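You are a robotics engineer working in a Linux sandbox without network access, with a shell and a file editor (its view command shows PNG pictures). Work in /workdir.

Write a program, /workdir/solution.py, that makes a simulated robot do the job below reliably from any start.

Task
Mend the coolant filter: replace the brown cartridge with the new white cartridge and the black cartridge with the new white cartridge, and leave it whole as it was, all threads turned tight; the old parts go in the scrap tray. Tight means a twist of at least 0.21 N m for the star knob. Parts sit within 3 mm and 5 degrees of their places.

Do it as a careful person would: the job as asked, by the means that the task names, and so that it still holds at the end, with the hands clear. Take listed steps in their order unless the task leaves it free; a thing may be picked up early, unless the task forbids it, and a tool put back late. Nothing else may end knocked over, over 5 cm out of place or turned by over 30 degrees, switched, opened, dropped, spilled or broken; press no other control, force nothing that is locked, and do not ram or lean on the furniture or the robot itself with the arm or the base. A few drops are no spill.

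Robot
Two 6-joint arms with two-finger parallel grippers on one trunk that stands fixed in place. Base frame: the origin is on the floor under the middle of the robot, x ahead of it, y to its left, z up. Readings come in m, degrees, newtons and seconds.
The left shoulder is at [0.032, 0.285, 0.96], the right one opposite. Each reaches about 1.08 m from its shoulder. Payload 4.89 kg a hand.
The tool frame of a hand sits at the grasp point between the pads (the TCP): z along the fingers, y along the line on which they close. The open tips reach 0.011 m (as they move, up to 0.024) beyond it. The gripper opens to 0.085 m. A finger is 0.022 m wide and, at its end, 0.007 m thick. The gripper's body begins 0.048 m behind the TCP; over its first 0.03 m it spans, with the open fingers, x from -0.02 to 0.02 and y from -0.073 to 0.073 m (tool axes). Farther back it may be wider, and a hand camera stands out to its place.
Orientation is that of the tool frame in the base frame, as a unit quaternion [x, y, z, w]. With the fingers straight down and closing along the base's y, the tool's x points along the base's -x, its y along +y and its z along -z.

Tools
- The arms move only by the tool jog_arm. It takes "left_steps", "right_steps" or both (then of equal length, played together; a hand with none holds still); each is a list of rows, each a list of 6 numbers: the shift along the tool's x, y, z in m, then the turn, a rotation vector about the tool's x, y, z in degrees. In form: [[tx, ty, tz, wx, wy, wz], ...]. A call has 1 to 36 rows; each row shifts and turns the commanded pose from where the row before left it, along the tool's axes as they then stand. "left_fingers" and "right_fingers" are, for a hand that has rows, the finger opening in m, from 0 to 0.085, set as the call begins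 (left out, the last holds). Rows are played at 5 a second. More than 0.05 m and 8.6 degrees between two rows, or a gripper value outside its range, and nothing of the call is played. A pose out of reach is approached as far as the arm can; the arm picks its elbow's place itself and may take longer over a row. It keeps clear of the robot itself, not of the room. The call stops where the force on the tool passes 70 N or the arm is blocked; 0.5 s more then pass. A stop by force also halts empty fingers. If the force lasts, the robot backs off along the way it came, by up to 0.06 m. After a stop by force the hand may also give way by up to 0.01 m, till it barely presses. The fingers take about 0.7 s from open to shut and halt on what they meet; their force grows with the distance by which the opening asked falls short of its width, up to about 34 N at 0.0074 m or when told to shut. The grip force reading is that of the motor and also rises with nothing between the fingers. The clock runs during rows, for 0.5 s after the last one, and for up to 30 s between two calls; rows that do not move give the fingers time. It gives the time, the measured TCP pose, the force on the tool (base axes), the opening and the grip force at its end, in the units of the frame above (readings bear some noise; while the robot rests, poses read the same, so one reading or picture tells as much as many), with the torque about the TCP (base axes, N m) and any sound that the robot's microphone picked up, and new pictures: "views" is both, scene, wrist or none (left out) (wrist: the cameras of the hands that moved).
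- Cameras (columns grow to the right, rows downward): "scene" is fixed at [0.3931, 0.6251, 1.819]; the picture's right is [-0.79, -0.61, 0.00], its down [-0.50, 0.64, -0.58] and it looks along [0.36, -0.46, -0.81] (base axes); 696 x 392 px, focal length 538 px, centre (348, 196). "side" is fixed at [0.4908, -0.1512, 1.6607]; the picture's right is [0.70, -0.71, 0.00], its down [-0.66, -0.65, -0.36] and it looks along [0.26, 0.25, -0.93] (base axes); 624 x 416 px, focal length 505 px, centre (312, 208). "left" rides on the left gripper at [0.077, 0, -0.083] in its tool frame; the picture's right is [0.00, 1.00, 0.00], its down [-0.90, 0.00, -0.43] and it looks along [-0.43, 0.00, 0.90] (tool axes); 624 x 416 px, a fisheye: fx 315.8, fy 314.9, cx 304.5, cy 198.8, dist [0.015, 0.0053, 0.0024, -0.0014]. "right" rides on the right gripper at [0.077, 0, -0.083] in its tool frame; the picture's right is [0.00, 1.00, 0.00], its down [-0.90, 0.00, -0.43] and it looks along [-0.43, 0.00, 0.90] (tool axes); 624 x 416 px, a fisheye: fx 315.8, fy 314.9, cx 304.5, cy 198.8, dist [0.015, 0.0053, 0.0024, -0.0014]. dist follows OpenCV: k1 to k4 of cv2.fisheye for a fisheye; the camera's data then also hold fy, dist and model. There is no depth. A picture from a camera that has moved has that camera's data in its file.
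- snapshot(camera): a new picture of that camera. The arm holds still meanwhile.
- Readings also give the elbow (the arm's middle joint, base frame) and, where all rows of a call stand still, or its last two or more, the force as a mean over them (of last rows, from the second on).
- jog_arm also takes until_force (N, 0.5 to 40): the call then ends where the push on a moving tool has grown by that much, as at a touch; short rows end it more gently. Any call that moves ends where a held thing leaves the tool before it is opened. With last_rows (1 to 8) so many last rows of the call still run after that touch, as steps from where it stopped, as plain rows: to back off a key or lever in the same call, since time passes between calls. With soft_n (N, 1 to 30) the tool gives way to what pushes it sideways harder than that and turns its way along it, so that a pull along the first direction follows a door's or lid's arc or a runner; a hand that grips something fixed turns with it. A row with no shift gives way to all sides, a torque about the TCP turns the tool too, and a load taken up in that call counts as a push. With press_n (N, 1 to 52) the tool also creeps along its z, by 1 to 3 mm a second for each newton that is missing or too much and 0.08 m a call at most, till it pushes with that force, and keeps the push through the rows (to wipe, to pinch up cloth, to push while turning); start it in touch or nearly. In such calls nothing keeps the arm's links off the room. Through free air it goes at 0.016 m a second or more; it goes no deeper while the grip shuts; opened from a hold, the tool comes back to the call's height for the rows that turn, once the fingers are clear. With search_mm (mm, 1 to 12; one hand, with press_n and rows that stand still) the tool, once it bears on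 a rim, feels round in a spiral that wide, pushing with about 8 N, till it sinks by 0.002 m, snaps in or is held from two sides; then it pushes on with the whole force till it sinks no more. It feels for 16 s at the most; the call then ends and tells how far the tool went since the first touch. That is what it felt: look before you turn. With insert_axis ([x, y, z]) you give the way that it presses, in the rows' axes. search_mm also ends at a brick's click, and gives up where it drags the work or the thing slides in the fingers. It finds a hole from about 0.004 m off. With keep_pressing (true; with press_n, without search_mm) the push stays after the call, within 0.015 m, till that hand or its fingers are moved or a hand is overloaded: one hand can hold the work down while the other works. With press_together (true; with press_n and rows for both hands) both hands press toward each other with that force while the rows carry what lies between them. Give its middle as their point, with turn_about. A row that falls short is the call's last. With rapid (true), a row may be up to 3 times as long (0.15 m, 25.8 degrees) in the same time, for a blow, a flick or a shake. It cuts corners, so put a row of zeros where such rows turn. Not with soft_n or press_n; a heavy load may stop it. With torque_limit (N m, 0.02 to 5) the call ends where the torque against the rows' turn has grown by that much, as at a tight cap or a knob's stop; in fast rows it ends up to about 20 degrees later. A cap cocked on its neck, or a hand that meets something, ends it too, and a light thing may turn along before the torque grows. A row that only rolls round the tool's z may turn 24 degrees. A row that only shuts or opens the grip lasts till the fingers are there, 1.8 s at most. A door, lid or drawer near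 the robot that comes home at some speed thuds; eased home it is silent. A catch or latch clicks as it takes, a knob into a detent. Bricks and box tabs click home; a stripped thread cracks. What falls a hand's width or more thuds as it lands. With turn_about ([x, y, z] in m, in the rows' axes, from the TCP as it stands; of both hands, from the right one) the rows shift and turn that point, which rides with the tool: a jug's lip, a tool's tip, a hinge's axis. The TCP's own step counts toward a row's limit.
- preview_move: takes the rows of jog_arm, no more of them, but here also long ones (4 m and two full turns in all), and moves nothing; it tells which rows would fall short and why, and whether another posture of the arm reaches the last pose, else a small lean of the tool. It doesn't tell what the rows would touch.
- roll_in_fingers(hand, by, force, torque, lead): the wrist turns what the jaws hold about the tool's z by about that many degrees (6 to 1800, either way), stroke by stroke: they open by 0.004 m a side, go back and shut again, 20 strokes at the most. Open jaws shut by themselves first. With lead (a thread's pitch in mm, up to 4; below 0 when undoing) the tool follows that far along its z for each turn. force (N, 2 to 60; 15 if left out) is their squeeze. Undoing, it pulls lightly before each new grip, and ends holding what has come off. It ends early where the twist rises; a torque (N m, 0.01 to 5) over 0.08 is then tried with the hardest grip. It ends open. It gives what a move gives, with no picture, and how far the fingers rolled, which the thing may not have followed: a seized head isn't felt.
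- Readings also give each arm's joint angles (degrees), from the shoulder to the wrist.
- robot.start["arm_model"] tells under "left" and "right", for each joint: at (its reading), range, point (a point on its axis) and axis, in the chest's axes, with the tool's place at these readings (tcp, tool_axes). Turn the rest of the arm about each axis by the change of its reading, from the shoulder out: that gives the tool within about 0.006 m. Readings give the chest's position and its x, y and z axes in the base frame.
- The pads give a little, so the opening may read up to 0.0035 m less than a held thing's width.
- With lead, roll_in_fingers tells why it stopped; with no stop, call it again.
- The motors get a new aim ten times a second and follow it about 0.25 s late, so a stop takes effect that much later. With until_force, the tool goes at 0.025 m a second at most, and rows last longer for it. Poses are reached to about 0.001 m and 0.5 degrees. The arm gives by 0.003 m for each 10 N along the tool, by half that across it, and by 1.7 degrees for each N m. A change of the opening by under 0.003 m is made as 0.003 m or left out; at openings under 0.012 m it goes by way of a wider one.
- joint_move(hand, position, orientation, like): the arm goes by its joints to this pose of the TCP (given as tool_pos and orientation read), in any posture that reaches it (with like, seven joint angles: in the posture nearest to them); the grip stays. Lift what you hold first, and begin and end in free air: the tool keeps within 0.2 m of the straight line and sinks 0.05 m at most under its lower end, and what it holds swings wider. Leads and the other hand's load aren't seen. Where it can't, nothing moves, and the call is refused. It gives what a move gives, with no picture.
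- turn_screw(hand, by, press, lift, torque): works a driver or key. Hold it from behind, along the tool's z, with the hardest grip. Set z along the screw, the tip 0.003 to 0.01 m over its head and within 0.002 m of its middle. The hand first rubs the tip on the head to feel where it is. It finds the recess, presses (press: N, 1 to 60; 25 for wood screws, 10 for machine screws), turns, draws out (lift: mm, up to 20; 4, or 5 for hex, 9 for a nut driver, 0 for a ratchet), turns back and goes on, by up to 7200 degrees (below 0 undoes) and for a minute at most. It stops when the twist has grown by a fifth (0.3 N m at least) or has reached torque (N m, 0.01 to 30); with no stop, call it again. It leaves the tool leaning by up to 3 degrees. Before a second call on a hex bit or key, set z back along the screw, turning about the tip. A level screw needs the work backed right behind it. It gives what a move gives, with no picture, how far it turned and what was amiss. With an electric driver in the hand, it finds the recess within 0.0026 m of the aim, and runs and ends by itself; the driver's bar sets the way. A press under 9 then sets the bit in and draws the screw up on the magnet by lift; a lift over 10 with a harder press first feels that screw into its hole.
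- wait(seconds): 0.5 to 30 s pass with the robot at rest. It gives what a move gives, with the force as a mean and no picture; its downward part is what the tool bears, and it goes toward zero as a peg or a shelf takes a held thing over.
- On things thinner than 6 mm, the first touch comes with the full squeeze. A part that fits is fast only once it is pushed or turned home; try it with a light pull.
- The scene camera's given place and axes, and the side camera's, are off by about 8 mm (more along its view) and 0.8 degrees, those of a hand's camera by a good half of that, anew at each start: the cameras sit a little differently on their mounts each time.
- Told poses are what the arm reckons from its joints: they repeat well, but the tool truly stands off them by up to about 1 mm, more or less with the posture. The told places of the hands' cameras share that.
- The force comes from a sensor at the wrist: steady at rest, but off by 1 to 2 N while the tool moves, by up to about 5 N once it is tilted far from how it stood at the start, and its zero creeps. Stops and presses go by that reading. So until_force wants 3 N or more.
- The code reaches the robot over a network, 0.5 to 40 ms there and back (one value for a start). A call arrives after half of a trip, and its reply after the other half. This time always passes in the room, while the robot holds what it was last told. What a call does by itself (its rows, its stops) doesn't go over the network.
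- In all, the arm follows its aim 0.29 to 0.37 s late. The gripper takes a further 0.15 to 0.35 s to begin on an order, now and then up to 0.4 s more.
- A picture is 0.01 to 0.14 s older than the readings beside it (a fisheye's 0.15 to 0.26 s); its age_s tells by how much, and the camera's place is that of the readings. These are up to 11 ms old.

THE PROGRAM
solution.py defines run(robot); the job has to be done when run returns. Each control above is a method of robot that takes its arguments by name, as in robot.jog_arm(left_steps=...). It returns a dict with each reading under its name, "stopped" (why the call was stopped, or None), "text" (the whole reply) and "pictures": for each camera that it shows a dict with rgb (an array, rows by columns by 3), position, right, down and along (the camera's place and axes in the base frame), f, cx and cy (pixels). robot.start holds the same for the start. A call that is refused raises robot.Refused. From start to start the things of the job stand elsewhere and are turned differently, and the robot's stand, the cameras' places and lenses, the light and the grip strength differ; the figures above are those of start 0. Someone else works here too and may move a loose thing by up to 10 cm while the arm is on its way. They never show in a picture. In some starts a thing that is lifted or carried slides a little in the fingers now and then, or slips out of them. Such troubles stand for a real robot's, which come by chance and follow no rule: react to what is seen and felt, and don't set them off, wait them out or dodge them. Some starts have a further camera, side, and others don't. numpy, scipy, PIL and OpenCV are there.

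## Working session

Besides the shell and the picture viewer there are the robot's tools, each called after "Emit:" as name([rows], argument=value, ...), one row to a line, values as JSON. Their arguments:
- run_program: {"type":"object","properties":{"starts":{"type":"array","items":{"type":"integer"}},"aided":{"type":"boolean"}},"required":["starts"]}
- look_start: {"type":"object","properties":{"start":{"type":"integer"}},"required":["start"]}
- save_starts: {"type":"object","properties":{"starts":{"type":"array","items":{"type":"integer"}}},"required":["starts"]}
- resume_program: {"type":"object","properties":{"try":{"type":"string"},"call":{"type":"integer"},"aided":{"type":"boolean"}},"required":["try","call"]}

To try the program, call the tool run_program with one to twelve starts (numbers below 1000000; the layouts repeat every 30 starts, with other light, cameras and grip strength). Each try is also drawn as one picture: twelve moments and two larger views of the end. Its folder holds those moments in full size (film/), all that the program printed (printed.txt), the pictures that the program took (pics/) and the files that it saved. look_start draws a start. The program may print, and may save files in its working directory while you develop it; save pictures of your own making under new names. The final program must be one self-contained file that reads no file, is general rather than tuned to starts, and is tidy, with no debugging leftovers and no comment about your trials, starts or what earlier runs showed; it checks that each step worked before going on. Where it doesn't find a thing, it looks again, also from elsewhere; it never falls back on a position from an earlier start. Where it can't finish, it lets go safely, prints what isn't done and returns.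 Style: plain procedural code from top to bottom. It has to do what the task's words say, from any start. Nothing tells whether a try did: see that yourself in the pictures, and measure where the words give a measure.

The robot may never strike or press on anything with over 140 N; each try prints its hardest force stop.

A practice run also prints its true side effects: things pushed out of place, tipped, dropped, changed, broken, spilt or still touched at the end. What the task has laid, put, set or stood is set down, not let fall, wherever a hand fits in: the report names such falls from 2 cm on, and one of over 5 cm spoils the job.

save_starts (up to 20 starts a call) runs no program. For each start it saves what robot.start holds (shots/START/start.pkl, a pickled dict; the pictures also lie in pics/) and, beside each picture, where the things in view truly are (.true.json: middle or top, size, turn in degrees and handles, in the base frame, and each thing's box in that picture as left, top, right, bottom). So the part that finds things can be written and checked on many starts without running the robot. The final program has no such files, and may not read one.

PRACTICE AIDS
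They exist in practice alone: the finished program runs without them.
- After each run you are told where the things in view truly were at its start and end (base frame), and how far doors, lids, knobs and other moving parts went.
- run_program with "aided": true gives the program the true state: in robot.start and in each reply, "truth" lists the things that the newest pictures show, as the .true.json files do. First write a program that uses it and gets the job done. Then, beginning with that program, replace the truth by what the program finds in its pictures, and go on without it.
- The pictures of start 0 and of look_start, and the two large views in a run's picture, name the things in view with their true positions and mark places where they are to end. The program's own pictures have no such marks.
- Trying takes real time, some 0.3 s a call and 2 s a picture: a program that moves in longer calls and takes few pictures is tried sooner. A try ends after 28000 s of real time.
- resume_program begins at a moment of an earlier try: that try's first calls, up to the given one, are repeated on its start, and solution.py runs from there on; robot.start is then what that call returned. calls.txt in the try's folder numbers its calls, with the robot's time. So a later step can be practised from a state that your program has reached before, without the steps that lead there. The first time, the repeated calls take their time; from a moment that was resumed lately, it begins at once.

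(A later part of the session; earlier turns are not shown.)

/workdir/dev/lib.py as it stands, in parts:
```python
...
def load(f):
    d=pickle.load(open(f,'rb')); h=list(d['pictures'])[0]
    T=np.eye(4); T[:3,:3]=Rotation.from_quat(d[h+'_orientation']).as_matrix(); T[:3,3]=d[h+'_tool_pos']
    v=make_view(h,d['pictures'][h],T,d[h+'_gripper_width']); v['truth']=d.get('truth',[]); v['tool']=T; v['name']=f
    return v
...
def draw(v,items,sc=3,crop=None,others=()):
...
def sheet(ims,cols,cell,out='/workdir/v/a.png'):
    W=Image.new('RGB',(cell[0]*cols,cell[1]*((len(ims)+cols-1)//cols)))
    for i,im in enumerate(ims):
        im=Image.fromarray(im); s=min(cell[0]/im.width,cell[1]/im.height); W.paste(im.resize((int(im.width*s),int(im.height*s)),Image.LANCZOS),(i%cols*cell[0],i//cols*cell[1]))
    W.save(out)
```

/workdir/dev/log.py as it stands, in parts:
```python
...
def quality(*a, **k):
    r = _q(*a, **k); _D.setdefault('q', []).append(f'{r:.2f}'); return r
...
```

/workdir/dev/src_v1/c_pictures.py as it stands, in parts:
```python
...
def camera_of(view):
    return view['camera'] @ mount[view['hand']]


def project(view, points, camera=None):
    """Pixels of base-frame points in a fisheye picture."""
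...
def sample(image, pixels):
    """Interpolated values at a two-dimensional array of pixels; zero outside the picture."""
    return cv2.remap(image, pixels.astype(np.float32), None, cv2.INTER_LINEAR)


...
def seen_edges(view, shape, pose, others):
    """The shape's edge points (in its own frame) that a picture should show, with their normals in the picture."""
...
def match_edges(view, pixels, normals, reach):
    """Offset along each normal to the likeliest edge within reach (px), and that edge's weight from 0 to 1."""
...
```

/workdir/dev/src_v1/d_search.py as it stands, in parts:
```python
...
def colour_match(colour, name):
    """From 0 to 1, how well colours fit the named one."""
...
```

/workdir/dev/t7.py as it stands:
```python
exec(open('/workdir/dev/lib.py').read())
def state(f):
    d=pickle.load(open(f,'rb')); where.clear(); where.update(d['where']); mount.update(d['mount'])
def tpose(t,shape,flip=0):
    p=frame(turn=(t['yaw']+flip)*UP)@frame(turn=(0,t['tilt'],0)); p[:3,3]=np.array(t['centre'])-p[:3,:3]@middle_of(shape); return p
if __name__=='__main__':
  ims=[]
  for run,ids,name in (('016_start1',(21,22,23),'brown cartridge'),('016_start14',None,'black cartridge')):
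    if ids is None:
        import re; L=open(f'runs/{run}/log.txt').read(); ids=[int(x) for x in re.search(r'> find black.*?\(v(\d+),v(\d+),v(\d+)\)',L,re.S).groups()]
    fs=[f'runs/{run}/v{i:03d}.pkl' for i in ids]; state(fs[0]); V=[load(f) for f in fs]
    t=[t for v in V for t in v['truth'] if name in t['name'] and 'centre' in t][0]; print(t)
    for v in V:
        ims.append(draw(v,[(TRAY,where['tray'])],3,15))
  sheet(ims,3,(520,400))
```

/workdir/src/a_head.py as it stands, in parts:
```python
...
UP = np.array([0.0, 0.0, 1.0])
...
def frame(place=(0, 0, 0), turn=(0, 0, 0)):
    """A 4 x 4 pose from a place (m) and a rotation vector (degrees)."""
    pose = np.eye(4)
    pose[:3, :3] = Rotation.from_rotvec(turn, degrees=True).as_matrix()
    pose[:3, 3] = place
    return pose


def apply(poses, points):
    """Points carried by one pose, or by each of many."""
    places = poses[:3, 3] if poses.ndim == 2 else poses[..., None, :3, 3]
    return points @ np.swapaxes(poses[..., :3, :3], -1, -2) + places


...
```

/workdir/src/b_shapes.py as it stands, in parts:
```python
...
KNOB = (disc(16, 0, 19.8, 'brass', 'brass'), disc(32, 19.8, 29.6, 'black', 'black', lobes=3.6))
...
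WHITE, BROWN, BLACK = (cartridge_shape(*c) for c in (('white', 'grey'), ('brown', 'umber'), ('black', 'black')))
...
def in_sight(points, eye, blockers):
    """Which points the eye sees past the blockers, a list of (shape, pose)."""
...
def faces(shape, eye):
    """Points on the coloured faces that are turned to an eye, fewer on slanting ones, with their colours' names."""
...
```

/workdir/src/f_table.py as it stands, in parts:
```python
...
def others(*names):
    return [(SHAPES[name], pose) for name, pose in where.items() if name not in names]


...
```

Emit:
run_program(starts=[0,2,4,6,8,9], aided=true)

```text
start 0: the program ran to its end; ended at 888 s after 360 calls; force stops 0; side effects: clogged was dropped, not set down; picture: runs/019_start0/film.png
truly, at the start (base frame, m): filter housing middle [0.799, 0.016, 0.793], turned -64.0 degrees; white cartridge middle [0.743, 0.261, 0.788], turned -122.0 degrees; white cartridge middle [0.808, 0.221, 0.788], turned -122.0 degrees; filter lid middle [0.799, 0.016, 0.835], turned -64.0 degrees; star knob middle [0.767, 0.081, 0.848], turned -64.0 degrees; star knob middle [0.831, -0.049, 0.848], turned -64.0 degrees; scrap tray top [0.758, -0.207, 0.746], turned -89.0 degrees; scrap tray middle [0.758, -0.207, 0.759], turned -89.0 degrees; cartridge stand middle [0.776, 0.241, 0.749], turned -122.0 degrees
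truly, at the end (base frame, m): filter housing middle [0.799, 0.016, 0.793], turned -64.0 degrees; white cartridge middle [0.785, 0.044, 0.799], turned -151.0 degrees; white cartridge middle [0.808, 0.221, 0.788], turned -122.0 degrees; filter lid middle [0.684, -0.022, 0.753], turned -74.0 degrees; star knob middle [0.688, 0.141, 0.755], turned 30.0 degrees; star knob middle [0.931, -0.189, 0.755], turned 30.0 degrees; brown cartridge middle [0.713, -0.191, 0.787], turned -90.0 degrees; black cartridge middle [0.803, -0.192, 0.787], turned -68.0 degrees; scrap tray top [0.758, -0.207, 0.746], turned -89.0 degrees; blue hose plug middle [0.628, 0.51, 0.747], turned 170.0 degrees; yellow hose plug middle [0.656, 0.51, 0.747], turned 170.0 degrees; blue hose plug middle [0.684, 0.51, 0.747], turned 170.0 degrees; yellow hose plug middle [0.712, 0.51, 0.747], turned 170.0 degrees; blue hose plug middle [0.74, 0.51, 0.747], turned 170.0 degrees; cartridge stand middle [0.776, 0.241, 0.749], turned -122.0 degrees; scrap tray middle [0.758, -0.207, 0.759], turned -89.0 degrees
The lid has slipped out of the fingers. | The first white cartridge has slipped out of the fingers. | The black cartridge has slipped out of the fingers. | Stopped: the black cartridge cannot be found. Not done: replace the black cartridge, put the lid back, tighten

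start 2: the program ran to its end; ended at 762 s after 272 calls; force stops 0; side effects: none; picture: runs/019_start2/film.png
truly, at the start (base frame, m): filter housing middle [0.855, 0.031, 0.793], turned -70.0 degrees; white cartridge middle [0.792, 0.25, 0.788], turned -103.0 degrees; white cartridge middle [0.866, 0.232, 0.788], turned -103.0 degrees; filter lid middle [0.855, 0.031, 0.835], turned -70.0 degrees; star knob middle [0.83, 0.099, 0.848], turned -70.0 degrees; star knob middle [0.879, -0.036, 0.848], turned -70.0 degrees; scrap tray top [0.796, -0.208, 0.746], turned -99.0 degrees; scrap tray middle [0.796, -0.208, 0.759], turned -99.0 degrees; cartridge stand middle [0.829, 0.241, 0.749], turned -103.0 degrees; blue hose plug middle [0.678, 0.51, 0.747], turned 170.0 degrees; yellow hose plug middle [0.706, 0.51, 0.747], turned 170.0 degrees; blue hose plug middle [0.734, 0.51, 0.747], turned 170.0 degrees; yellow hose plug middle [0.762, 0.51, 0.747], turned 170.0 degrees; blue hose plug middle [0.79, 0.51, 0.747], turned 170.0 degrees; yellow hose plug middle [0.818, 0.51, 0.747], turned 170.0 degrees; blue hose plug middle [0.846, 0.51, 0.747], turned 170.0 degrees
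truly, at the end (base frame, m): filter housing middle [0.855, 0.031, 0.793], turned -70.0 degrees; white cartridge middle [0.792, 0.25, 0.788], turned -103.0 degrees; white cartridge middle [0.866, 0.232, 0.788], turned -103.0 degrees; filter lid middle [0.855, 0.031, 0.835], turned -70.0 degrees; star knob middle [0.739, 0.163, 0.755], turned -15.0 degrees; star knob middle [0.872, -0.136, 0.755], turned -104.0 degrees; scrap tray top [0.796, -0.208, 0.746], turned -99.0 degrees; blue hose plug middle [0.678, 0.51, 0.747], turned 170.0 degrees; yellow hose plug middle [0.706, 0.51, 0.747], turned 170.0 degrees; blue hose plug middle [0.79, 0.51, 0.747], turned 170.0 degrees; scrap tray middle [0.796, -0.208, 0.759], turned -99.0 degrees; cartridge stand middle [0.829, 0.241, 0.749], turned -103.0 degrees; yellow hose plug middle [0.818, 0.51, 0.747], turned 170.0 degrees; blue hose plug middle [0.846, 0.51, 0.747], turned 170.0 degrees
The first knob has slipped out of the fingers. | The second knob has slipped out of the fingers. | Stopped: the second knob cannot be found. Not done: open the housing, replace the brown cartridge, replace the

start 4: the program ran to its end; ended at 540 s after 172 calls; force stops 0; side effects: none; picture: runs/019_start4/film.png
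truly, at the start (base frame, m): filter housing middle [0.823, 0.066, 0.793], turned -89.0 degrees; white cartridge middle [0.773, 0.31, 0.788], turned -107.0 degrees; white cartridge middle [0.846, 0.288, 0.788], turned -107.0 degrees; filter lid middle [0.823, 0.066, 0.835], turned -89.0 degrees; star knob middle [0.822, 0.138, 0.848], turned -89.0 degrees; star knob middle [0.825, -0.006, 0.848], turned -89.0 degrees; scrap tray top [0.847, -0.13, 0.746], turned -87.0 degrees; cartridge stand middle [0.809, 0.299, 0.749], turned -107.0 degrees; blue hose plug middle [0.678, 0.56, 0.747], turned 170.0 degrees; yellow hose plug middle [0.706, 0.56, 0.747], turned 170.0 degrees; blue hose plug middle [0.734, 0.56, 0.747], turned 170.0 degrees; yellow hose plug middle [0.762, 0.56, 0.747], turned 170.0 degrees; blue hose plug middle [0.79, 0.56, 0.747], turned 170.0 degrees; yellow hose plug middle [0.818, 0.56, 0.747], turned 170.0 degrees; blue hose plug middle [0.846, 0.56, 0.747], turned 170.0 degrees
truly, at the end (base frame, m): filter housing middle [0.823, 0.066, 0.793], turned -89.0 degrees; white cartridge middle [0.773, 0.31, 0.788], turned -107.0 degrees; white cartridge middle [0.846, 0.288, 0.788], turned -107.0 degrees; filter lid middle [0.823, 0.066, 0.835], turned -89.0 degrees; star knob middle [0.822, 0.138, 0.848], turned -89.0 degrees; star knob middle [0.796, -0.053, 0.754], turned 3.0 degrees; scrap tray top [0.847, -0.131, 0.746], turned -87.0 degrees; blue hose plug middle [0.678, 0.56, 0.747], turned 170.0 degrees; yellow hose plug middle [0.706, 0.56, 0.747], turned 170.0 degrees; cartridge stand middle [0.809, 0.299, 0.749], turned -107.0 degrees; blue hose plug middle [0.734, 0.56, 0.747], turned 170.0 degrees; yellow hose plug middle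 [0.762, 0.56, 0.747], turned 170.0 degrees; blue hose plug middle [0.79, 0.56, 0.747], turned 170.0 degrees; yellow hose plug middle [0.818, 0.56, 0.747], turned 170.0 degrees
The first knob has slipped out of the fingers. | Stopped: the first knob cannot be found. Not done: open the housing, replace the brown cartridge, replace the

start 6: the program ran to its end; ended at 903 s after 403 calls; force stops 0; side effects: none; picture: runs/019_start6/film.png
truly, at the start (base frame, m): filter housing middle [0.7, 0.036, 0.793], turned -121.0 degrees; white cartridge middle [0.757, 0.277, 0.788], turned -99.0 degrees; white cartridge middle [0.832, 0.265, 0.788], turned -99.0 degrees; filter lid middle [0.7, 0.036, 0.835], turned -121.0 degrees; star knob middle [0.737, 0.097, 0.848], turned -121.0 degrees; star knob middle [0.662, -0.025, 0.848], turned -121.0 degrees; scrap tray top [0.737, -0.2, 0.746], turned -96.0 degrees; scrap tray middle [0.737, -0.2, 0.759], turned -96.0 degrees; coolant filter leaflet middle [0.97, -0.03, 0.873], turned -92.0 degrees; cartridge stand middle [0.795, 0.271, 0.749], turned -99.0 degrees; blue hose plug middle [0.578, 0.51, 0.747], turned 170.0 degrees; yellow hose plug middle [0.606, 0.51, 0.747], turned 170.0 degrees
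truly, at the end (base frame, m): filter housing middle [0.7, 0.035, 0.793], turned -122.0 degrees; white cartridge middle [0.716, 0.062, 0.799], turned -127.0 degrees; white cartridge middle [0.683, 0.007, 0.799], turned -122.0 degrees; filter lid middle [0.7, 0.035, 0.835], turned -122.0 degrees; star knob middle [0.737, 0.097, 0.848], turned -58.0 degrees; star knob middle [0.662, -0.026, 0.848], turned 6.0 degrees; brown cartridge middle [0.692, -0.17, 0.787], turned -128.0 degrees; black cartridge middle [0.781, -0.185, 0.787], turned -126.0 degrees; scrap tray top [0.737, -0.2, 0.746], turned -96.0 degrees; scrap tray middle [0.737, -0.2, 0.759], turned -96.0 degrees; cartridge stand middle [0.795, 0.271, 0.749], turned -99.0 degrees
The brown cartridge has slipped out of the fingers. | The first white cartridge has slipped out of the fingers. | The black cartridge has slipped out of the fingers. | The filter is mended.

start 8: the program ran to its end; ended at 337 s after 118 calls; force stops 0; side effects: none; picture: runs/019_start8/film.png
truly, at the start (base frame, m): filter housing middle [0.853, 0.062, 0.793], turned -106.0 degrees; white cartridge middle [0.743, 0.28, 0.788], turned -102.0 degrees; white cartridge middle [0.817, 0.264, 0.788], turned -102.0 degrees; filter lid middle [0.853, 0.062, 0.835], turned -106.0 degrees; star knob middle [0.874, 0.131, 0.848], turned -106.0 degrees; star knob middle [0.833, -0.007, 0.848], turned -106.0 degrees; scrap tray top [0.817, -0.17, 0.746], turned -96.0 degrees; cartridge stand middle [0.78, 0.272, 0.749], turned -102.0 degrees; blue hose plug middle [0.628, 0.51, 0.747], turned 170.0 degrees; yellow hose plug middle [0.656, 0.51, 0.747], turned 170.0 degrees; blue hose plug middle [0.684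, 0.51, 0.747], turned 170.0 degrees; scrap tray middle [0.817, -0.17, 0.759], turned -96.0 degrees; yellow hose plug middle [0.712, 0.51, 0.747], turned 170.0 degrees; blue hose plug middle [0.74, 0.51, 0.747], turned 170.0 degrees; yellow hose plug middle [0.768, 0.51, 0.747], turned 170.0 degrees; blue hose plug middle [0.796, 0.51, 0.747], turned 170.0 degrees
truly, at the end (base frame, m): filter housing middle [0.854, 0.062, 0.793], turned -106.0 degrees; white cartridge middle [0.743, 0.28, 0.788], turned -102.0 degrees; white cartridge middle [0.817, 0.264, 0.788], turned -102.0 degrees; filter lid middle [0.854, 0.062, 0.835], turned -106.0 degrees; star knob middle [0.908, 0.345, 0.755], turned -6.0 degrees; star knob middle [0.833, -0.007, 0.848], turned -106.0 degrees; scrap tray top [0.817, -0.17, 0.746], turned -96.0 degrees; blue hose plug middle [0.628, 0.51, 0.747], turned 170.0 degrees; yellow hose plug middle [0.656, 0.51, 0.747], turned 170.0 degrees; blue hose plug middle [0.684, 0.51, 0.747], turned 170.0 degrees; yellow hose plug middle [0.712, 0.51, 0.747], turned 170.0 degrees; blue hose plug middle [0.74, 0.51, 0.747], turned 170.0 degrees; cartridge stand middle [0.78, 0.272, 0.749], turned -102.0 degrees; yellow hose plug middle [0.768, 0.51, 0.747], turned 170.0 degrees; blue hose plug middle [0.796, 0.51, 0.747], turned 170.0 degrees; yellow hose plug middle [0.824, 0.51, 0.747], turned 170.0 degrees
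The first knob has slipped out of the fingers. | Stopped: there is no way to take the first knob to a free place. Not done: open the housing, replace the brown

start 9: the program ran to its end; ended at 611 s after 263 calls; force stops 0; side effects: none; picture: runs/019_start9/film.png
truly, at the start (base frame, m): filter housing middle [0.784, 0.005, 0.793], turned -77.0 degrees; white cartridge middle [0.715, 0.228, 0.788], turned -116.0 degrees; white cartridge middle [0.783, 0.194, 0.788], turned -116.0 degrees; filter lid middle [0.784, 0.005, 0.835], turned -77.0 degrees; star knob middle [0.768, 0.076, 0.848], turned -77.0 degrees; star knob middle [0.8, -0.065, 0.848], turned -77.0 degrees; scrap tray top [0.654, -0.213, 0.746], turned -84.0 degrees; scrap tray middle [0.654, -0.213, 0.759], turned -84.0 degrees; blue hose plug middle [0.578, 0.46, 0.747], turned 170.0 degrees; yellow hose plug middle [0.606, 0.46, 0.747], turned 170.0 degrees; blue hose plug middle [0.634, 0.46, 0.747], turned 170.0 degrees; yellow hose plug middle [0.662, 0.46, 0.747], turned 170.0 degrees; cartridge stand middle [0.749, 0.211, 0.749], turned -116.0 degrees; blue hose plug middle [0.69, 0.46, 0.747], turned 170.0 degrees; yellow hose plug middle [0.718, 0.46, 0.747], turned 170.0 degrees; blue hose plug middle [0.746, 0.46, 0.747], turned 170.0 degrees
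truly, at the end (base frame, m): filter housing middle [0.784, 0.005, 0.793], turned -77.0 degrees; white cartridge middle [0.714, 0.228, 0.788], turned -118.0 degrees; white cartridge middle [0.783, 0.194, 0.788], turned -116.0 degrees; filter lid middle [0.659, -0.022, 0.753], turned -71.0 degrees; star knob middle [0.631, 0.149, 0.755], turned -70.0 degrees; star knob middle [0.81, -0.164, 0.755], turned 78.0 degrees; brown cartridge middle [0.777, 0.037, 0.799], turned -77.0 degrees; black cartridge middle [0.791, -0.026, 0.799], turned -77.0 degrees; scrap tray top [0.654, -0.213, 0.746], turned -84.0 degrees; blue hose plug middle [0.578, 0.46, 0.747], turned 170.0 degrees; yellow hose plug middle [0.606, 0.46, 0.747], turned 170.0 degrees; blue hose plug middle [0.634, 0.46, 0.747], turned 170.0 degrees; yellow hose plug middle [0.662, 0.46, 0.747], turned 170.0 degrees; blue hose plug middle [0.69, 0.46, 0.747], turned 170.0 degrees; scrap tray middle [0.654, -0.213, 0.759], turned -84.0 degrees; yellow hose plug middle [0.718, 0.46, 0.747], turned 170.0 degrees
The first knob has slipped out of the fingers. | The second knob has slipped out of the fingers. | The lid has slipped out of the fingers. | Stopped: there is no way to take the lid to a free place. Not done: open the housing, replace the brown cartri
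```

```bash
cd /workdir && show(){ awk -v n=$2 '/FORCED DROP/{c++} c>=n' runs/019_start$1/log.txt | head -$3 | cut -c1-190; echo; }; show 0 3 22; show 2 2 20; show 4 1 20
```

```text
 513.1 c240 .. FORCED DROP black cartridge [0.8030 -0.1917 0.8760 y164.5 t179.7]
The black cartridge has slipped out of the fingers.
 517.0 c243 .. > find black cartridge
 527.9 c249 ...  best_fit tray <59634> = (0.4154,[0.7577 -0.2072 0.7393 y0.6 t0.0])  q 0.42 0.34 0.22 0.27 cpu3.0
 527.9 c249 ...  confirm tray (v35,v36,v37) = True [0.7575 -0.2072 0.7400 y0.7 t0.0] ERR [-0.5 -0.2  0. ] Ty-89.0 Tt0 q 0.42 0.34 0.22 0.27 cpu3.6
 527.9 c249 ...  best_fit black cartridge <137757> = (0.7327,[0.8019 -0.1920 0.7448 y-162.2 t0.2])  q 0.73 0.70 0.00 0.21 cpu2.9
 527.9 c249 ... > inspect black cartridge [0.8019 -0.1920 0.7448 y-162.2 t0.2]
 544.4 c253 ....  best_fit black cartridge <2000> = (0.3926,[0.8019 -0.1918 0.7452 y-155.0 t0.1])  q 0.39 0.37 cpu0.8
 544.4 c253 ....  best_fit black cartridge <2000> = (0.0000,[0.8023 -0.1922 0.8083 y-159.3 t175.7])  q 0.31 0.31 cpu0.3
 544.4 c253 ... < inspect = False  q 0.31 0.31 cpu1.4
 544.4 c253 ...  best_fit black cartridge <234493> = (0.7352,[0.8020 -0.1921 0.7446 y112.3 t0.2])  q 0.73 0.69 0.70 0.56 cpu3.6
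 544.4 c253 ... > inspect black cartridge [0.8020 -0.1921 0.7446 y112.3 t0.2]
 558.9 c257 ....  best_fit black cartridge <2000> = (0.3630,[0.8021 -0.1918 0.7450 y88.5 t0.1])  q 0.36 cpu0.7
 558.9 c257 ....  best_fit black cartridge <2000> = (0.2131,[0.8005 -0.1901 0.8140 y116.2 t160.6])  q 0.32 0.21 cpu0.3
 558.9 c257 ... < inspect = False  q 0.32 0.21 cpu1.3
 572.6 c263 ...  confirm housing (v42,v43,v44) = True [0.7990 0.0162 0.7400 y-63.9 t0.0] ERR [-0.   0.2  0. ] Ty-64.0 Tt0 q 0.52 cpu0.4
 572.6 c263 ...  confirm tray (v42,v43,v44) = True [0.7575 -0.2072 0.7400 y0.7 t0.0] ERR [-0.5 -0.2  0. ] Ty-89.0 Tt0 q 0.43 cpu0.4
 572.6 c263 ...  best_fit black cartridge <137757> = (0.6801,[0.8022 -0.1921 0.7445 y-151.5 t0.4])  q 0.68 0.39 0.36 0.40 cpu3.5
 572.6 c263 ... > inspect black cartridge [0.8022 -0.1921 0.7445 y-151.5 t0.4]
 587.0 c267 ....  best_fit black cartridge <2000> = (0.3760,[0.8021 -0.1917 0.7454 y-174.0 t0.1])  q 0.38 cpu0.5
 587.0 c267 ....  best_fit black cartridge <2000> = (0.0000,[0.8023 -0.1922 0.8081 y-148.5 t175.5])  q 0.31 0.31 cpu0.2
 587.0 c267 ... < inspect = False  q 0.31 0.31 cpu1.1

 398.4 c176 ... FORCED DROP second knob [0.9145 -0.1040 0.9007 y-103.4 t178.3]
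The second knob has slipped out of the fingers.
 402.7 c179 ... > find second knob
 416.1 c185 ....  confirm housing (v26,v27,v28) = True [0.8556 0.0312 0.7400 y-70.0 t0.0] ERR [ 0.6  0.2 -0. ] Ty-70.0 Tt0 q 0.66 cpu0.5
 416.1 c185 ....  confirm tray (v26,v27,v28) = True [0.7988 -0.2085 0.7400 y-8.7 t0.0] ERR [ 2.8 -0.5  0. ] Ty-99.0 Tt0 q 0.62 cpu0.2
 416.1 c185 ....  best_fit second knob <282757> = (0.3939,[0.8722 0.2428 0.7434 y-1.0 t44.3])  q 0.32 0.39 0.35 0.23 cpu5.4
 416.1 c185 .... > inspect second knob [0.8722 0.2428 0.7434 y-1.0 t44.3]
 435.8 c190 .....  best_fit second knob <2000> = (0.0000,[0.8725 0.2424 0.7460 y1.9 t45.0])  q 0.11 0.00 0.00 0.00 cpu1.0
 435.8 c190 .....  best_fit second knob <2000> = (0.1678,[0.8821 0.1898 0.7736 y-2.3 t125.1])  q 0.11 0.13 0.10 0.17 cpu0.5
 435.8 c190 .... < inspect = False  q 0.11 0.13 0.10 0.17 cpu1.8
 435.8 c190 ....  best_fit second knob <468979> = (0.4995,[0.8733 -0.1370 0.7703 y-104.3 t179.4])  q 0.50 0.30 0.23 0.40 cpu6.7
 435.8 c190 .... > inspect second knob [0.8733 -0.1370 0.7703 y-104.3 t179.4]
 457.1 c195 .....  best_fit second knob <2000> = (0.3478,[0.8728 -0.1368 0.7712 y-103.7 t179.2])  q 0.35 cpu0.5
 457.1 c195 .....  best_fit second knob <2000> = (0.0000,[0.8732 -0.1376 0.7235 y-101.4 t3.8])  q 0.18 0.17 0.13 0.13 cpu0.3
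 457.1 c195 .... < inspect = False  q 0.18 0.17 0.13 0.13 cpu1.1
 471.1 c201 ....  confirm tray (v33,v34,v35) = True [0.7974 -0.2078 0.7400 y-8.4 t0.0] ERR [1.4 0.2 0. ] Ty-99.0 Tt0 q 0.62 cpu0.3
 471.1 c201 ....  best_fit second knob <282757> = (0.4678,[0.8725 -0.1366 0.7707 y-103.1 t177.9])  q 0.47 0.35 0.21 0.20 cpu4.8
 471.1 c201 .... > inspect second knob [0.8725 -0.1366 0.7707 y-103.1 t177.9]
 487.0 c205 .....  best_fit second knob <2000> = (0.3471,[0.8727 -0.1365 0.7713 y-103.8 t179.1])  q 0.35 cpu0.7
 487.0 c205 .....  best_fit second knob <2000> = (0.0000,[0.8746 -0.1369 0.7239 y-100.1 t6.4])  q 0.17 0.09 0.09 cpu0.2

 209.6 c84 ... FORCED DROP first knob [0.7402 -0.0625 0.9007 y-66.0 t179.8]
The first knob has slipped out of the fingers.
 213.8 c87 ... > find first knob
 227.9 c93 ....  confirm housing (v13,v14,v15) = True [0.8239 0.0653 0.7400 y90.6 t0.0] ERR [ 0.9 -0.7  0. ] Ty-89.0 Tt0 q 0.56 cpu0.4
 227.9 c93 ....  confirm tray (v13,v14,v15) = True [0.8468 -0.1314 0.7400 y3.3 t0.0] ERR [-0.2 -0.4  0. ] Ty-87.0 Tt0 q 0.60 cpu0.2
 227.9 c93 ....  best_fit first knob <282757> = (0.3979,[0.7771 0.3142 0.7517 y-17.5 t41.9])  q 0.31 0.40 0.25 0.23 cpu4.1
 227.9 c93 .... > inspect first knob [0.7771 0.3142 0.7517 y-17.5 t41.9]
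 245.5 c98 .....  best_fit first knob <2000> = (0.2000,[0.7648 0.3061 0.7571 y-37.2 t55.8])  q 0.00 0.00 0.20 0.20 cpu1.0
 245.5 c98 .....  best_fit first knob <2000> = (0.3354,[0.7794 0.3004 0.7776 y-23.6 t146.5])  q 0.20 0.34 0.08 0.16 cpu0.6
 245.5 c98 .... < inspect = False  q 0.20 0.34 0.08 0.16 cpu1.9
 245.5 c98 ....  best_fit first knob <468979> = (0.2449,[0.7876 -0.0455 0.7410 y-16.3 t67.9])  q 0.30 0.27 0.24 0.24 cpu6.4
 269.5 c105 ....  confirm tray (v18,v19,v20) = True [0.8468 -0.1307 0.7400 y3.0 t0.0] ERR [-0.2  0.3  0. ] Ty-87.0 Tt0 q 0.61 cpu0.3
 269.5 c105 ....  best_fit first knob <282757> = (0.2501,[0.8663 -0.0188 0.7361 y-135.0 t20.1])  q 0.46 0.24 0.25 0.21 cpu4.7
 269.5 c105 ....  best_fit first knob <468979> = (0.2864,[0.8708 -0.0242 0.7459 y-147.3 t26.6])  q 0.46 0.29 0.23 0.23 cpu5.7
 296.4 c111 ....  best_fit first knob <282757> = (0.2525,[0.4554 -0.1169 0.7437 y56.1 t66.8])  q 0.19 0.18 0.25 0.19 cpu4.6
 296.4 c111 ....  best_fit first knob <468979> = (0.1962,[0.4573 -0.1240 0.7559 y115.7 t57.9])  q 0.00 0.21 0.19 0.18 cpu5.0
 324.6 c118 ....  confirm housing (v24,v25,v26) = True [0.8239 0.0650 0.7400 y90.6 t0.0] ERR [ 0.9 -1.  -0. ] Ty-89.0 Tt0 q 0.66 cpu0.6
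 324.6 c118 ....  confirm tray (v24,v25,v26) = True [0.8469 -0.1317 0.7400 y3.1 t0.0] ERR [-0.1 -0.7  0. ] Ty-87.0 Tt0 q 0.49 cpu0.2
 324.6 c118 ....  best_fit first knob <282757> = (0.2910,[0.9085 0.0575 0.7530 y-81.0 t94.3])  q 0.58 0.25 0.27 0.29 cpu5.1
 324.6 c118 ....  best_fit first knob <468979> = (0.3025,[0.9972 0.0777 0.7475 y20.3 t67.3])  q 0.58 0.28 0.25 0.26 cpu6.5
```

```bash
cd /workdir && show(){ awk -v n=$2 '/FORCED DROP/{c++} c>=n' runs/019_start$1/log.txt | head -$3 | cut -c1-190; echo; }; show 8 1 22; show 9 3 20
```

```text
 182.5 c73 ... FORCED DROP first knob [0.8888 0.1595 0.9005 y-79.9 t179.8]
The first knob has slipped out of the fingers.
 186.5 c76 ... > find first knob
 200.3 c82 ....  confirm housing (v10,v11,v12) = True [0.8549 0.0615 0.7400 y-106.1 t0.0] ERR [ 0.9 -0.5  0. ] Ty-106.0 Tt0 q 0.63 cpu0.6
 200.3 c82 ....  confirm stand (v10,v11,v12) = True [0.7804 0.2710 0.7400 y-11.6 t0.0] ERR [ 0.4 -1.   0. ] Ty-102.0 Tt0 q 0.61 cpu0.4
 200.3 c82 ....  best_fit first knob <282757> = (0.3149,[0.8332 0.2357 0.7360 y32.2 t12.2])  q 0.57 0.31 0.16 0.14 cpu5.6
 200.3 c82 .... > inspect first knob [0.8332 0.2357 0.7360 y32.2 t12.2]
 217.5 c86 .....  best_fit first knob <2000> = (0.2710,[0.8387 0.2413 0.7365 y44.4 t17.7])  q 0.27 0.27 0.20 0.18 cpu0.6
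 217.5 c86 .....  best_fit first knob <2000> = (0.1451,[0.8223 0.2417 0.7897 y6.4 t138.0])  q 0.15 0.07 0.11 0.11 cpu0.3
 217.5 c86 .... < inspect = False  q 0.15 0.07 0.11 0.11 cpu1.2
 217.5 c86 ....  best_fit first knob <468979> = (0.2889,[0.8414 0.2323 0.7362 y36.4 t7.5])  q 0.57 0.29 0.21 0.25 cpu5.7
 238.8 c92 ....  confirm housing (v15,v16,v17) = True [0.8543 0.0615 0.7400 y-106.3 t0.0] ERR [ 0.3 -0.5  0. ] Ty-106.0 Tt0 q 0.65 cpu0.6
 238.8 c92 ....  best_fit first knob <282757> = (0.3002,[0.9052 0.1141 0.7617 y64.1 t84.5])  q 0.62 0.23 0.22 0.28 cpu3.8
 238.8 c92 .... > inspect first knob [0.9052 0.1141 0.7617 y64.1 t84.5]
 253.4 c96 .....  best_fit first knob <2000> = (0.3866,[0.8969 0.1261 0.7565 y41.1 t73.2])  q 0.39 0.36 0.29 0.24 cpu0.8
 253.4 c96 .....  best_fit first knob <2000> = (0.2652,[0.9527 0.0957 0.7550 y53.2 t105.5])  q 0.19 0.27 0.25 0.16 cpu0.3
 253.4 c96 .... < inspect = False  q 0.19 0.27 0.25 0.16 cpu1.4
 253.4 c96 ....  best_fit first knob <468979> = (0.3178,[1.0220 0.0667 0.7683 y18.6 t110.7])  q 0.62 0.32 0.23 0.30 cpu6.1
 253.4 c96 .... > inspect first knob [1.0220 0.0667 0.7683 y18.6 t110.7]
 272.4 c100 .....  best_fit first knob <2000> = (0.1547,[1.0183 0.0858 0.7640 y-5.8 t121.9])  q 0.09 0.08 0.13 0.15 cpu0.7
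 272.4 c100 .....  best_fit first knob <2000> = (0.1500,[0.9765 0.0840 0.7381 y0.7 t57.7])  q 0.15 0.15 0.13 0.10 cpu0.3
 272.4 c100 .... < inspect = False  q 0.15 0.15 0.13 0.10 cpu1.3

 548.5 c247 ... FORCED DROP lid [0.6910 0.0057 0.8804 y104.2 t179.6]
The lid has slipped out of the fingers.
 553.3 c250 ... > find lid
 563.1 c256 ....  best_fit housing <59634> = (0.1494,[0.6624 0.0167 0.7377 y-87.2 t0.0])  q 0.15 0.15 0.13 0.12 cpu4.4
 563.1 c256 ....  confirm housing (v45,v46,v47) = False [0.7845 0.0056 0.7400 y-77.2 t0.0] ERR [0.5 0.6 0. ] Ty-77.0 Tt0 q 0.15 0.15 0.13 0.12 cpu6.1
 563.1 c256 ....  best_fit lid <848257> = (0.7737,[0.6587 -0.0216 0.7631 y108.9 t178.5])  q 0.77 0.50 0.58 0.51 cpu14.2
 563.1 c256 .... > inspect lid [0.6587 -0.0216 0.7631 y108.9 t178.5]
 601.6 c261 .....  best_fit lid <2000> = (0.7467,[0.6587 -0.0217 0.7624 y108.8 t172.0])  q 0.75 0.43 cpu0.8
 601.6 c261 .....  best_fit lid <2000> = (0.3854,[0.6592 -0.0218 0.7545 y109.0 t3.4])  q 0.39 0.26 0.25 cpu0.6
 601.6 c261 .... < inspect = True [0.6587 -0.0217 0.7624 y108.8 t172.0] ERR [ 1.4  0.8 -3.5] Ty-71.0 Tt180 q 0.39 0.26 0.25 cpu1.8
 601.6 c261 . > put_on_table lid
 601.6 c261 ..  plan lid T:None:427 = None  q cpu0.0
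 601.6 c261 ..  plan lid T:None:1206 = None  q cpu0.0
Stopped: there is no way to take the lid to a free place. Not done: open the housing, replace the brown cartridge, replace the black cartridge, put the lid back, tighten the first knob, tigh
```

```bash
cd /workdir && grep -h -A14 "FORCED DROP" runs/019_start*/log.txt | grep -E "FORCED|inspect = True" | cut -c1-150; cat > dev/t11.py <<'E'
exec(open('/workdir/dev/t7.py').read().split("if __name__")[0])
ims=[]
P=lambda x,y,z,h,t: frame((x,y,z),h*UP)@frame(turn=(0,t,0))
for f,sh,p in (('019_start0/v038',BLACK,P(0.8019,-0.1918,0.7452,0,0)),('019_start0/v039',BLACK,P(0.8019,-0.1918,0.7452,0,0)),('019_start2/v031',KNOB,P(0.8728,-0.1368,0.7712,-103.7+180,180)),('019_start2/v032',KNOB,P(0.8728,-0.1368,0.7712,-103.7+180,180)),('019_start4/v014',KNOB,P(0.796,-0.053,0.75,3,72)),('019_start4/v013',KNOB,P(0.796,-0.053,0.75,3,72))):
    state(f'runs/{f}.pkl'); v=load(f'runs/{f}.pkl')
    print(f, [round(quality(sh,p,[v],others()),2)], (v['rgb'][200,300]/v['colour'][200,300]).round(), [t for t in v['truth'] if 'knob' in t['name']][-1:])
    ims.append(draw(v,[(sh,p)],4,40))
sheet(ims,3,(480,420))
E
python3 dev/t11.py
```

```text
 327.6 c157 ... FORCED DROP lid [0.6781 -0.0252 0.8613 y105.2 t179.7]
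 382.1 c171 .... < inspect = True [0.6835 -0.0223 0.7396 y-73.7 t1.0] ERR [-0.3 -0.2 -0.4] Ty-74.0 Tt0 q 0.66 0.70 0.61 cpu1.4
 435.1 c200 .. FORCED DROP first white cartridge [0.7517 0.2132 0.9496 y173.9 t179.6]
 465.6 c213 ... < inspect = True [0.7434 0.2612 0.7459 y-26.4 t0.1] ERR [-0.6 -0.9 -1.1] Ty-128.0 Tt0 q 0.56 0.31 cpu1.2
 513.1 c240 .. FORCED DROP black cartridge [0.8030 -0.1917 0.8760 y164.5 t179.7]
 173.7 c71 ... FORCED DROP first knob [0.7572 0.1551 0.9014 y-127.5 t179.7]
 208.1 c84 .... < inspect = True [0.8130 0.1973 0.7532 y11.6 t86.8] ERR [-0.5  0.3  0.1] Ty28.0 Tt90 q 0.19 0.20 0.14 cpu1.3
 398.4 c176 ... FORCED DROP second knob [0.9145 -0.1040 0.9007 y-103.4 t178.3]
 209.6 c84 ... FORCED DROP first knob [0.7402 -0.0625 0.9007 y-66.0 t179.8]
 382.5 c181 .. FORCED DROP brown cartridge [0.6914 -0.1675 0.8761 y-164.9 t180.0]
 412.9 c194 ... < inspect = True [0.6907 -0.1672 0.7448 y-60.2 t0.1] ERR [-1.2 -0.3 -1.2] Ty-128.0 Tt0 q 0.60 cpu1.0
 454.5 c222 .. FORCED DROP first white cartridge [0.7293 0.1340 0.9510 y-174.0 t179.9]
 484.8 c235 ... < inspect = True [0.7538 0.2072 0.7383 y-81.8 t0.4] ERR [-1.5 -0.8 -1.7] Ty-117.0 Tt0 q 0.54 cpu1.1
 534.8 c265 .. FORCED DROP black cartridge [0.7247 -0.0772 0.9505 y-158.0 t179.7]
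 569.4 c279 ... < inspect = True [0.6841 0.0079 0.7566 y75.4 t1.3] ERR [ 0.2 -1.1 -1.4] Ty-111.0 Tt0 q 0.48 0.44 0.00 0.44 cpu1.8
 182.5 c73 ... FORCED DROP first knob [0.8888 0.1595 0.9005 y-79.9 t179.8]
 175.2 c76 ... FORCED DROP first knob [0.7447 0.0935 0.9015 y-85.5 t179.7]
 469.6 c205 ... FORCED DROP second knob [0.8159 -0.1227 0.9004 y-79.9 t179.6]
 502.9 c218 .... < inspect = True [0.8105 -0.0971 0.7396 y11.8 t9.5] ERR [ 0.4  1.4 -0.1] Ty71.0 Tt0 q 0.18 0.18 0.20 0.23 cpu1.2
 548.5 c247 ... FORCED DROP lid [0.6910 0.0057 0.8804 y104.2 t179.6]
 601.6 c261 .... < inspect = True [0.6587 -0.0217 0.7624 y108.8 t172.0] ERR [ 1.4  0.8 -3.5] Ty-71.0 Tt180 q 0.39 0.26 0.25 cpu1.8
019_start0/v038 [np.float64(0.37)] [108. 108. 116.] [{'name': 'star knob', 'centre': [0.931, -0.189, 0.755], 'size': [0.032, 0.028, 0.031], 'yaw': 30.0, 'tilt': 0, 'foot_top_z': [0.74, 0.771]}]
019_start0/v039 [np.float64(0.35)] [104. 114.  92.] [{'name': 'star knob', 'centre': [0.931, -0.189, 0.755], 'size': [0.032, 0.028, 0.031], 'yaw': 30.0, 'tilt': 0, 'foot_top_z': [0.74, 0.771]}]
019_start2/v031 [np.float64(0.38)] [118. 126. 127.] [{'name': 'star knob', 'centre': [0.872, -0.136, 0.755], 'size': [0.032, 0.028, 0.031], 'yaw': -104.0, 'tilt': 180, 'foot_top_z': [0.74, 0.771]}]
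019_start2/v032 [np.float64(0.19)] [114. 123. 138.] [{'name': 'star knob', 'centre': [0.872, -0.136, 0.755], 'size': [0.032, 0.028, 0.031], 'yaw': -104.0, 'tilt': 180, 'foot_top_z': [0.74, 0.771]}]
019_start4/v014 [np.float64(0.12)] [121. 115. 113.] [{'name': 'star knob', 'centre': [0.796, -0.053, 0.754], 'size': [0.032, 0.028, 0.031], 'yaw': 3.0, 'tilt': 90, 'foot_top_z': [0.74, 0.768]}]
019_start4/v013 [np.float64(0.08)] [127. 128. 128.] [{'name': 'star knob', 'centre': [0.796, -0.053, 0.754], 'size': [0.032, 0.028, 0.031], 'yaw': 3.0, 'tilt': 90, 'foot_top_z': [0.74, 0.768]}]
```

View /workdir/v/a.png

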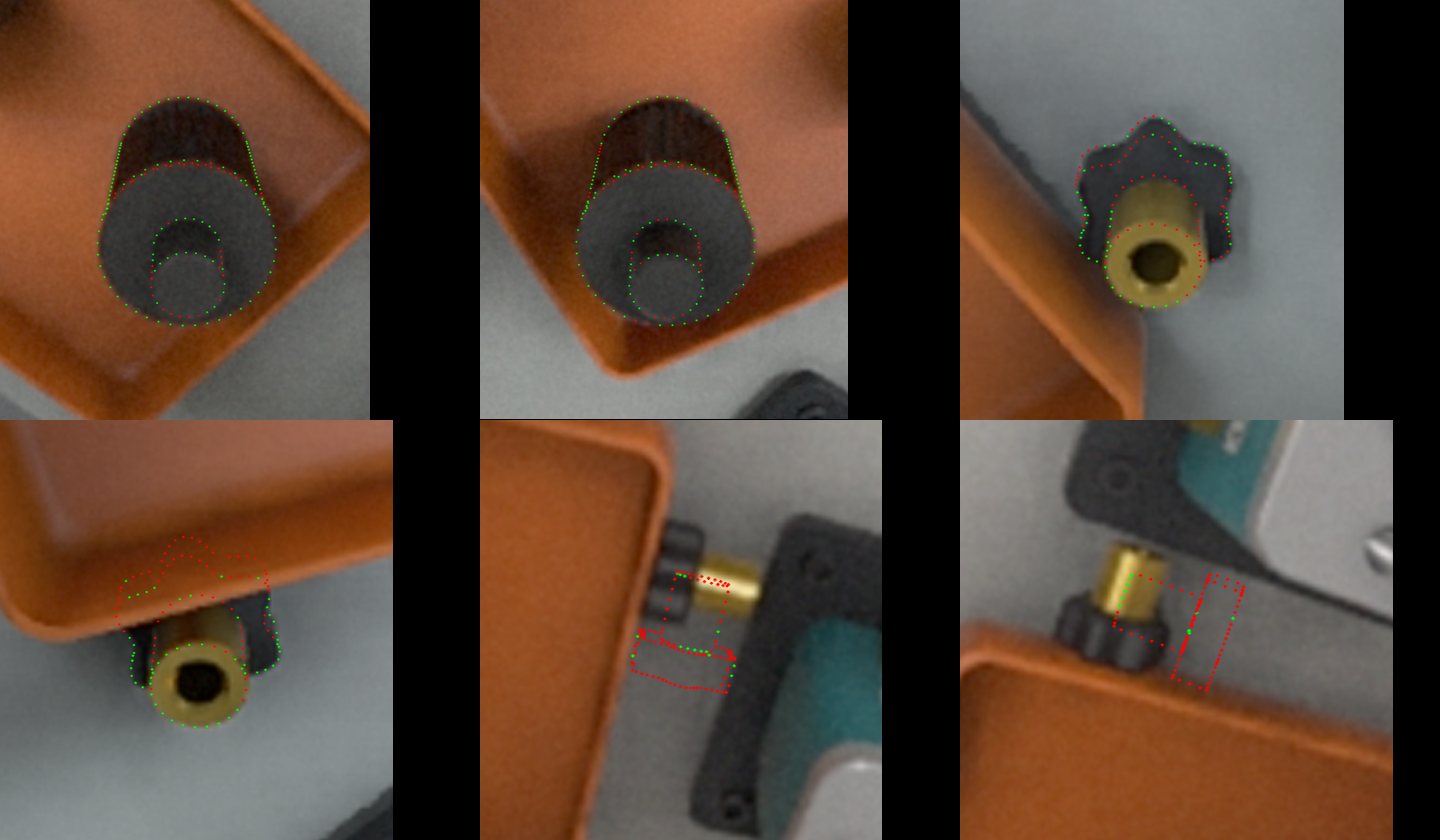

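```bash
cd /workdir && tail -12 runs/019_start8/log.txt | cut -c1-200; echo; grep -n "inspect = \|FORCED" runs/019_start9/log.txt | cut -c1-160 | head -12; cat > dev/t11.py <<'E'
exec(open('/workdir/dev/t7.py').read().split("if __name__")[0])
P=lambda x,y,z,h,t: frame((x,y,z),h*UP)@frame(turn=(0,t,0))
for f,sh,p in (('019_start0/v038',BLACK,P(0.8019,-0.1918,0.7452,0,0)),('019_start0/v039',BLACK,P(0.8019,-0.1918,0.7452,0,0)),('019_start2/v031',KNOB,P(0.8728,-0.1368,0.7712,-103.7+180,180)),('019_start2/v032',KNOB,P(0.8728,-0.1368,0.7712,-103.7+180,180)),('019_start2/v033',KNOB,P(0.8728,-0.1368,0.7712,-103.7+180,180))):
    state(f'runs/{f}.pkl'); v=load(f'runs/{f}.pkl'); eye=camera_of(v)[:3,3]
    pts,names=faces(sh,apply(np.linalg.inv(p),eye)); px=project(v,apply(p,pts))[None]
    seen=in_sight(apply(p,pts),eye,[(sh,p),*others()])&(sample(v['clear'],px)[0]>0.9)
    c=sample(v['colour'],px)[0]; l=c.mean(-1); T=np.c_[np.log(l+.05),-np.diff(c)/(l[:,None]+.15)]
    for n in set(names):
        m=seen&(names==n)
        if m.any(): print(f,n,m.sum(),colour_match(c[m],n).mean().round(2),np.percentile(T[m],[10,50,90],axis=0).T.round(2).tolist())
    P_,N=seen_edges(v,sh,p,others()); o,w=match_edges(v,project(v,apply(p,P_)),N,3); print('  edges',len(o),(np.minimum(2*w,1)*np.exp(-(o/1.2)**2)).mean().round(2))
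E
python3 dev/t11.py
```

```text
 286.6 c106 ....  best_fit first knob <282757> = (0.2664,[0.8094 0.0126 0.7691 y2.3 t97.3])  q 0.58 0.27 0.24 0.21 cpu4.3
 286.6 c106 ....  best_fit first knob <468979> = (0.2420,[0.7981 0.0224 0.7780 y36.3 t131.6])  q 0.58 0.24 0.19 0.20 cpu6.5
 313.6 c112 ....  confirm stand (v25,v26,v27) = True [0.7809 0.2708 0.7400 y-11.5 t0.0] ERR [ 0.9 -1.2  0. ] Ty-102.0 Tt0 q 0.65 cpu0.3
 313.6 c112 ....  best_fit first knob <282757> = (0.5557,[0.9081 0.3442 0.7707 y-126.3 t178.0])  q 0.56 0.21 0.30 0.40 cpu4.8
 313.6 c112 .... > inspect first knob [0.9081 0.3442 0.7707 y-126.3 t178.0]
 329.6 c116 .....  best_fit first knob <2000> = (0.5356,[0.9083 0.3452 0.7715 y-125.9 t179.1])  q 0.54 cpu0.6
 329.6 c116 .....  best_fit first knob <2000> = (0.0000,[0.9101 0.3446 0.7239 y-123.2 t6.3])  q 0.29 0.21 cpu0.2
 329.6 c116 .... < inspect = True [0.9083 0.3452 0.7715 y-125.9 t179.1] ERR [0.5 0.  1. ] Ty-6.0 Tt180 q 0.29 0.21 cpu1.0
 329.6 c116 . > put_on_table first knob
 329.6 c116 ..  plan first knob T:None:5650 = None  q cpu0.7
 329.6 c116 ..  plan first knob T:None:5191 = None  q cpu0.7
Stopped: there is no way to take the first knob to a free place. Not done: open the housing, replace the brown cartridge, replace the black cartridge, put the lid back, tighten the first knob, tighten

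44: 175.2 c76 ... FORCED DROP first knob [0.7447 0.0935 0.9015 y-85.5 t179.7]
53: 208.3 c89 .... < inspect = False  q 0.30 0.24 0.37 0.24 cpu1.4
58: 226.0 c93 .... < inspect = False  q 0.35 0.27 0.39 0.32 cpu1.4
65: 256.2 c103 .... < inspect = False  q 0.35 0.28 0.26 0.29 cpu1.6
70: 273.8 c107 .... < inspect = False  q 0.11 0.09 0.07 0.16 cpu1.5
77: 303.3 c117 .... < inspect = True [0.7070 0.1754 0.7705 y145.5 t82.2] ERR [-0.   0.9  0.6] Ty-21.0 Tt90 q 0.37 0.25 0.29 0.22 cpu1.4
144: 469.6 c205 ... FORCED DROP second knob [0.8159 -0.1227 0.9004 y-79.9 t179.6]
153: 502.9 c218 .... < inspect = True [0.8105 -0.0971 0.7396 y11.8 t9.5] ERR [ 0.4  1.4 -0.1] Ty71.0 Tt0 q 0.18 0.18 0.20 0.23 cpu1.2
182: 548.5 c247 ... FORCED DROP lid [0.6910 0.0057 0.8804 y104.2 t179.6]
191: 601.6 c261 .... < inspect = True [0.6587 -0.0217 0.7624 y108.8 t172.0] ERR [ 1.4  0.8 -3.5] Ty-71.0 Tt180 q 0.39 0.26 0.25 cpu1.8
019_start0/v038 black 70 0.54 [[-1.96, -1.29, -0.98], [0.01, 0.04, 0.43], [-0.0, 0.03, 0.14]]
  edges 170 0.76
019_start0/v039 black 70 0.54 [[-1.9, -1.38, -1.04], [0.0, 0.03, 0.51], [-0.01, 0.02, 0.16]]
  edges 170 0.74
019_start2/v031 black 40 0.82 [[-1.35, -1.21, -0.96], [-0.02, 0.01, 0.09], [-0.03, -0.01, 0.15]]
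019_start2/v031 brass 25 0.82 [[-1.85, -0.88, -0.37], [0.15, 0.24, 0.27], [0.29, 0.5, 0.58]]
  edges 128 0.53
019_start2/v032 black 18 0.12 [[-1.65, -0.69, -0.39], [0.07, 0.75, 0.94], [0.09, 0.36, 0.45]]
019_start2/v032 brass 25 0.57 [[-2.55, -1.39, -0.53], [0.17, 0.25, 0.63], [0.13, 0.39, 0.57]]
  edges 83 0.62
019_start2/v033 black 38 0.84 [[-1.4, -1.23, -0.82], [-0.02, 0.0, 0.09], [-0.04, -0.01, 0.14]]
019_start2/v033 brass 25 0.87 [[-1.64, -0.92, -0.35], [0.16, 0.25, 0.29], [0.31, 0.49, 0.56]]
  edges 137 0.72
```

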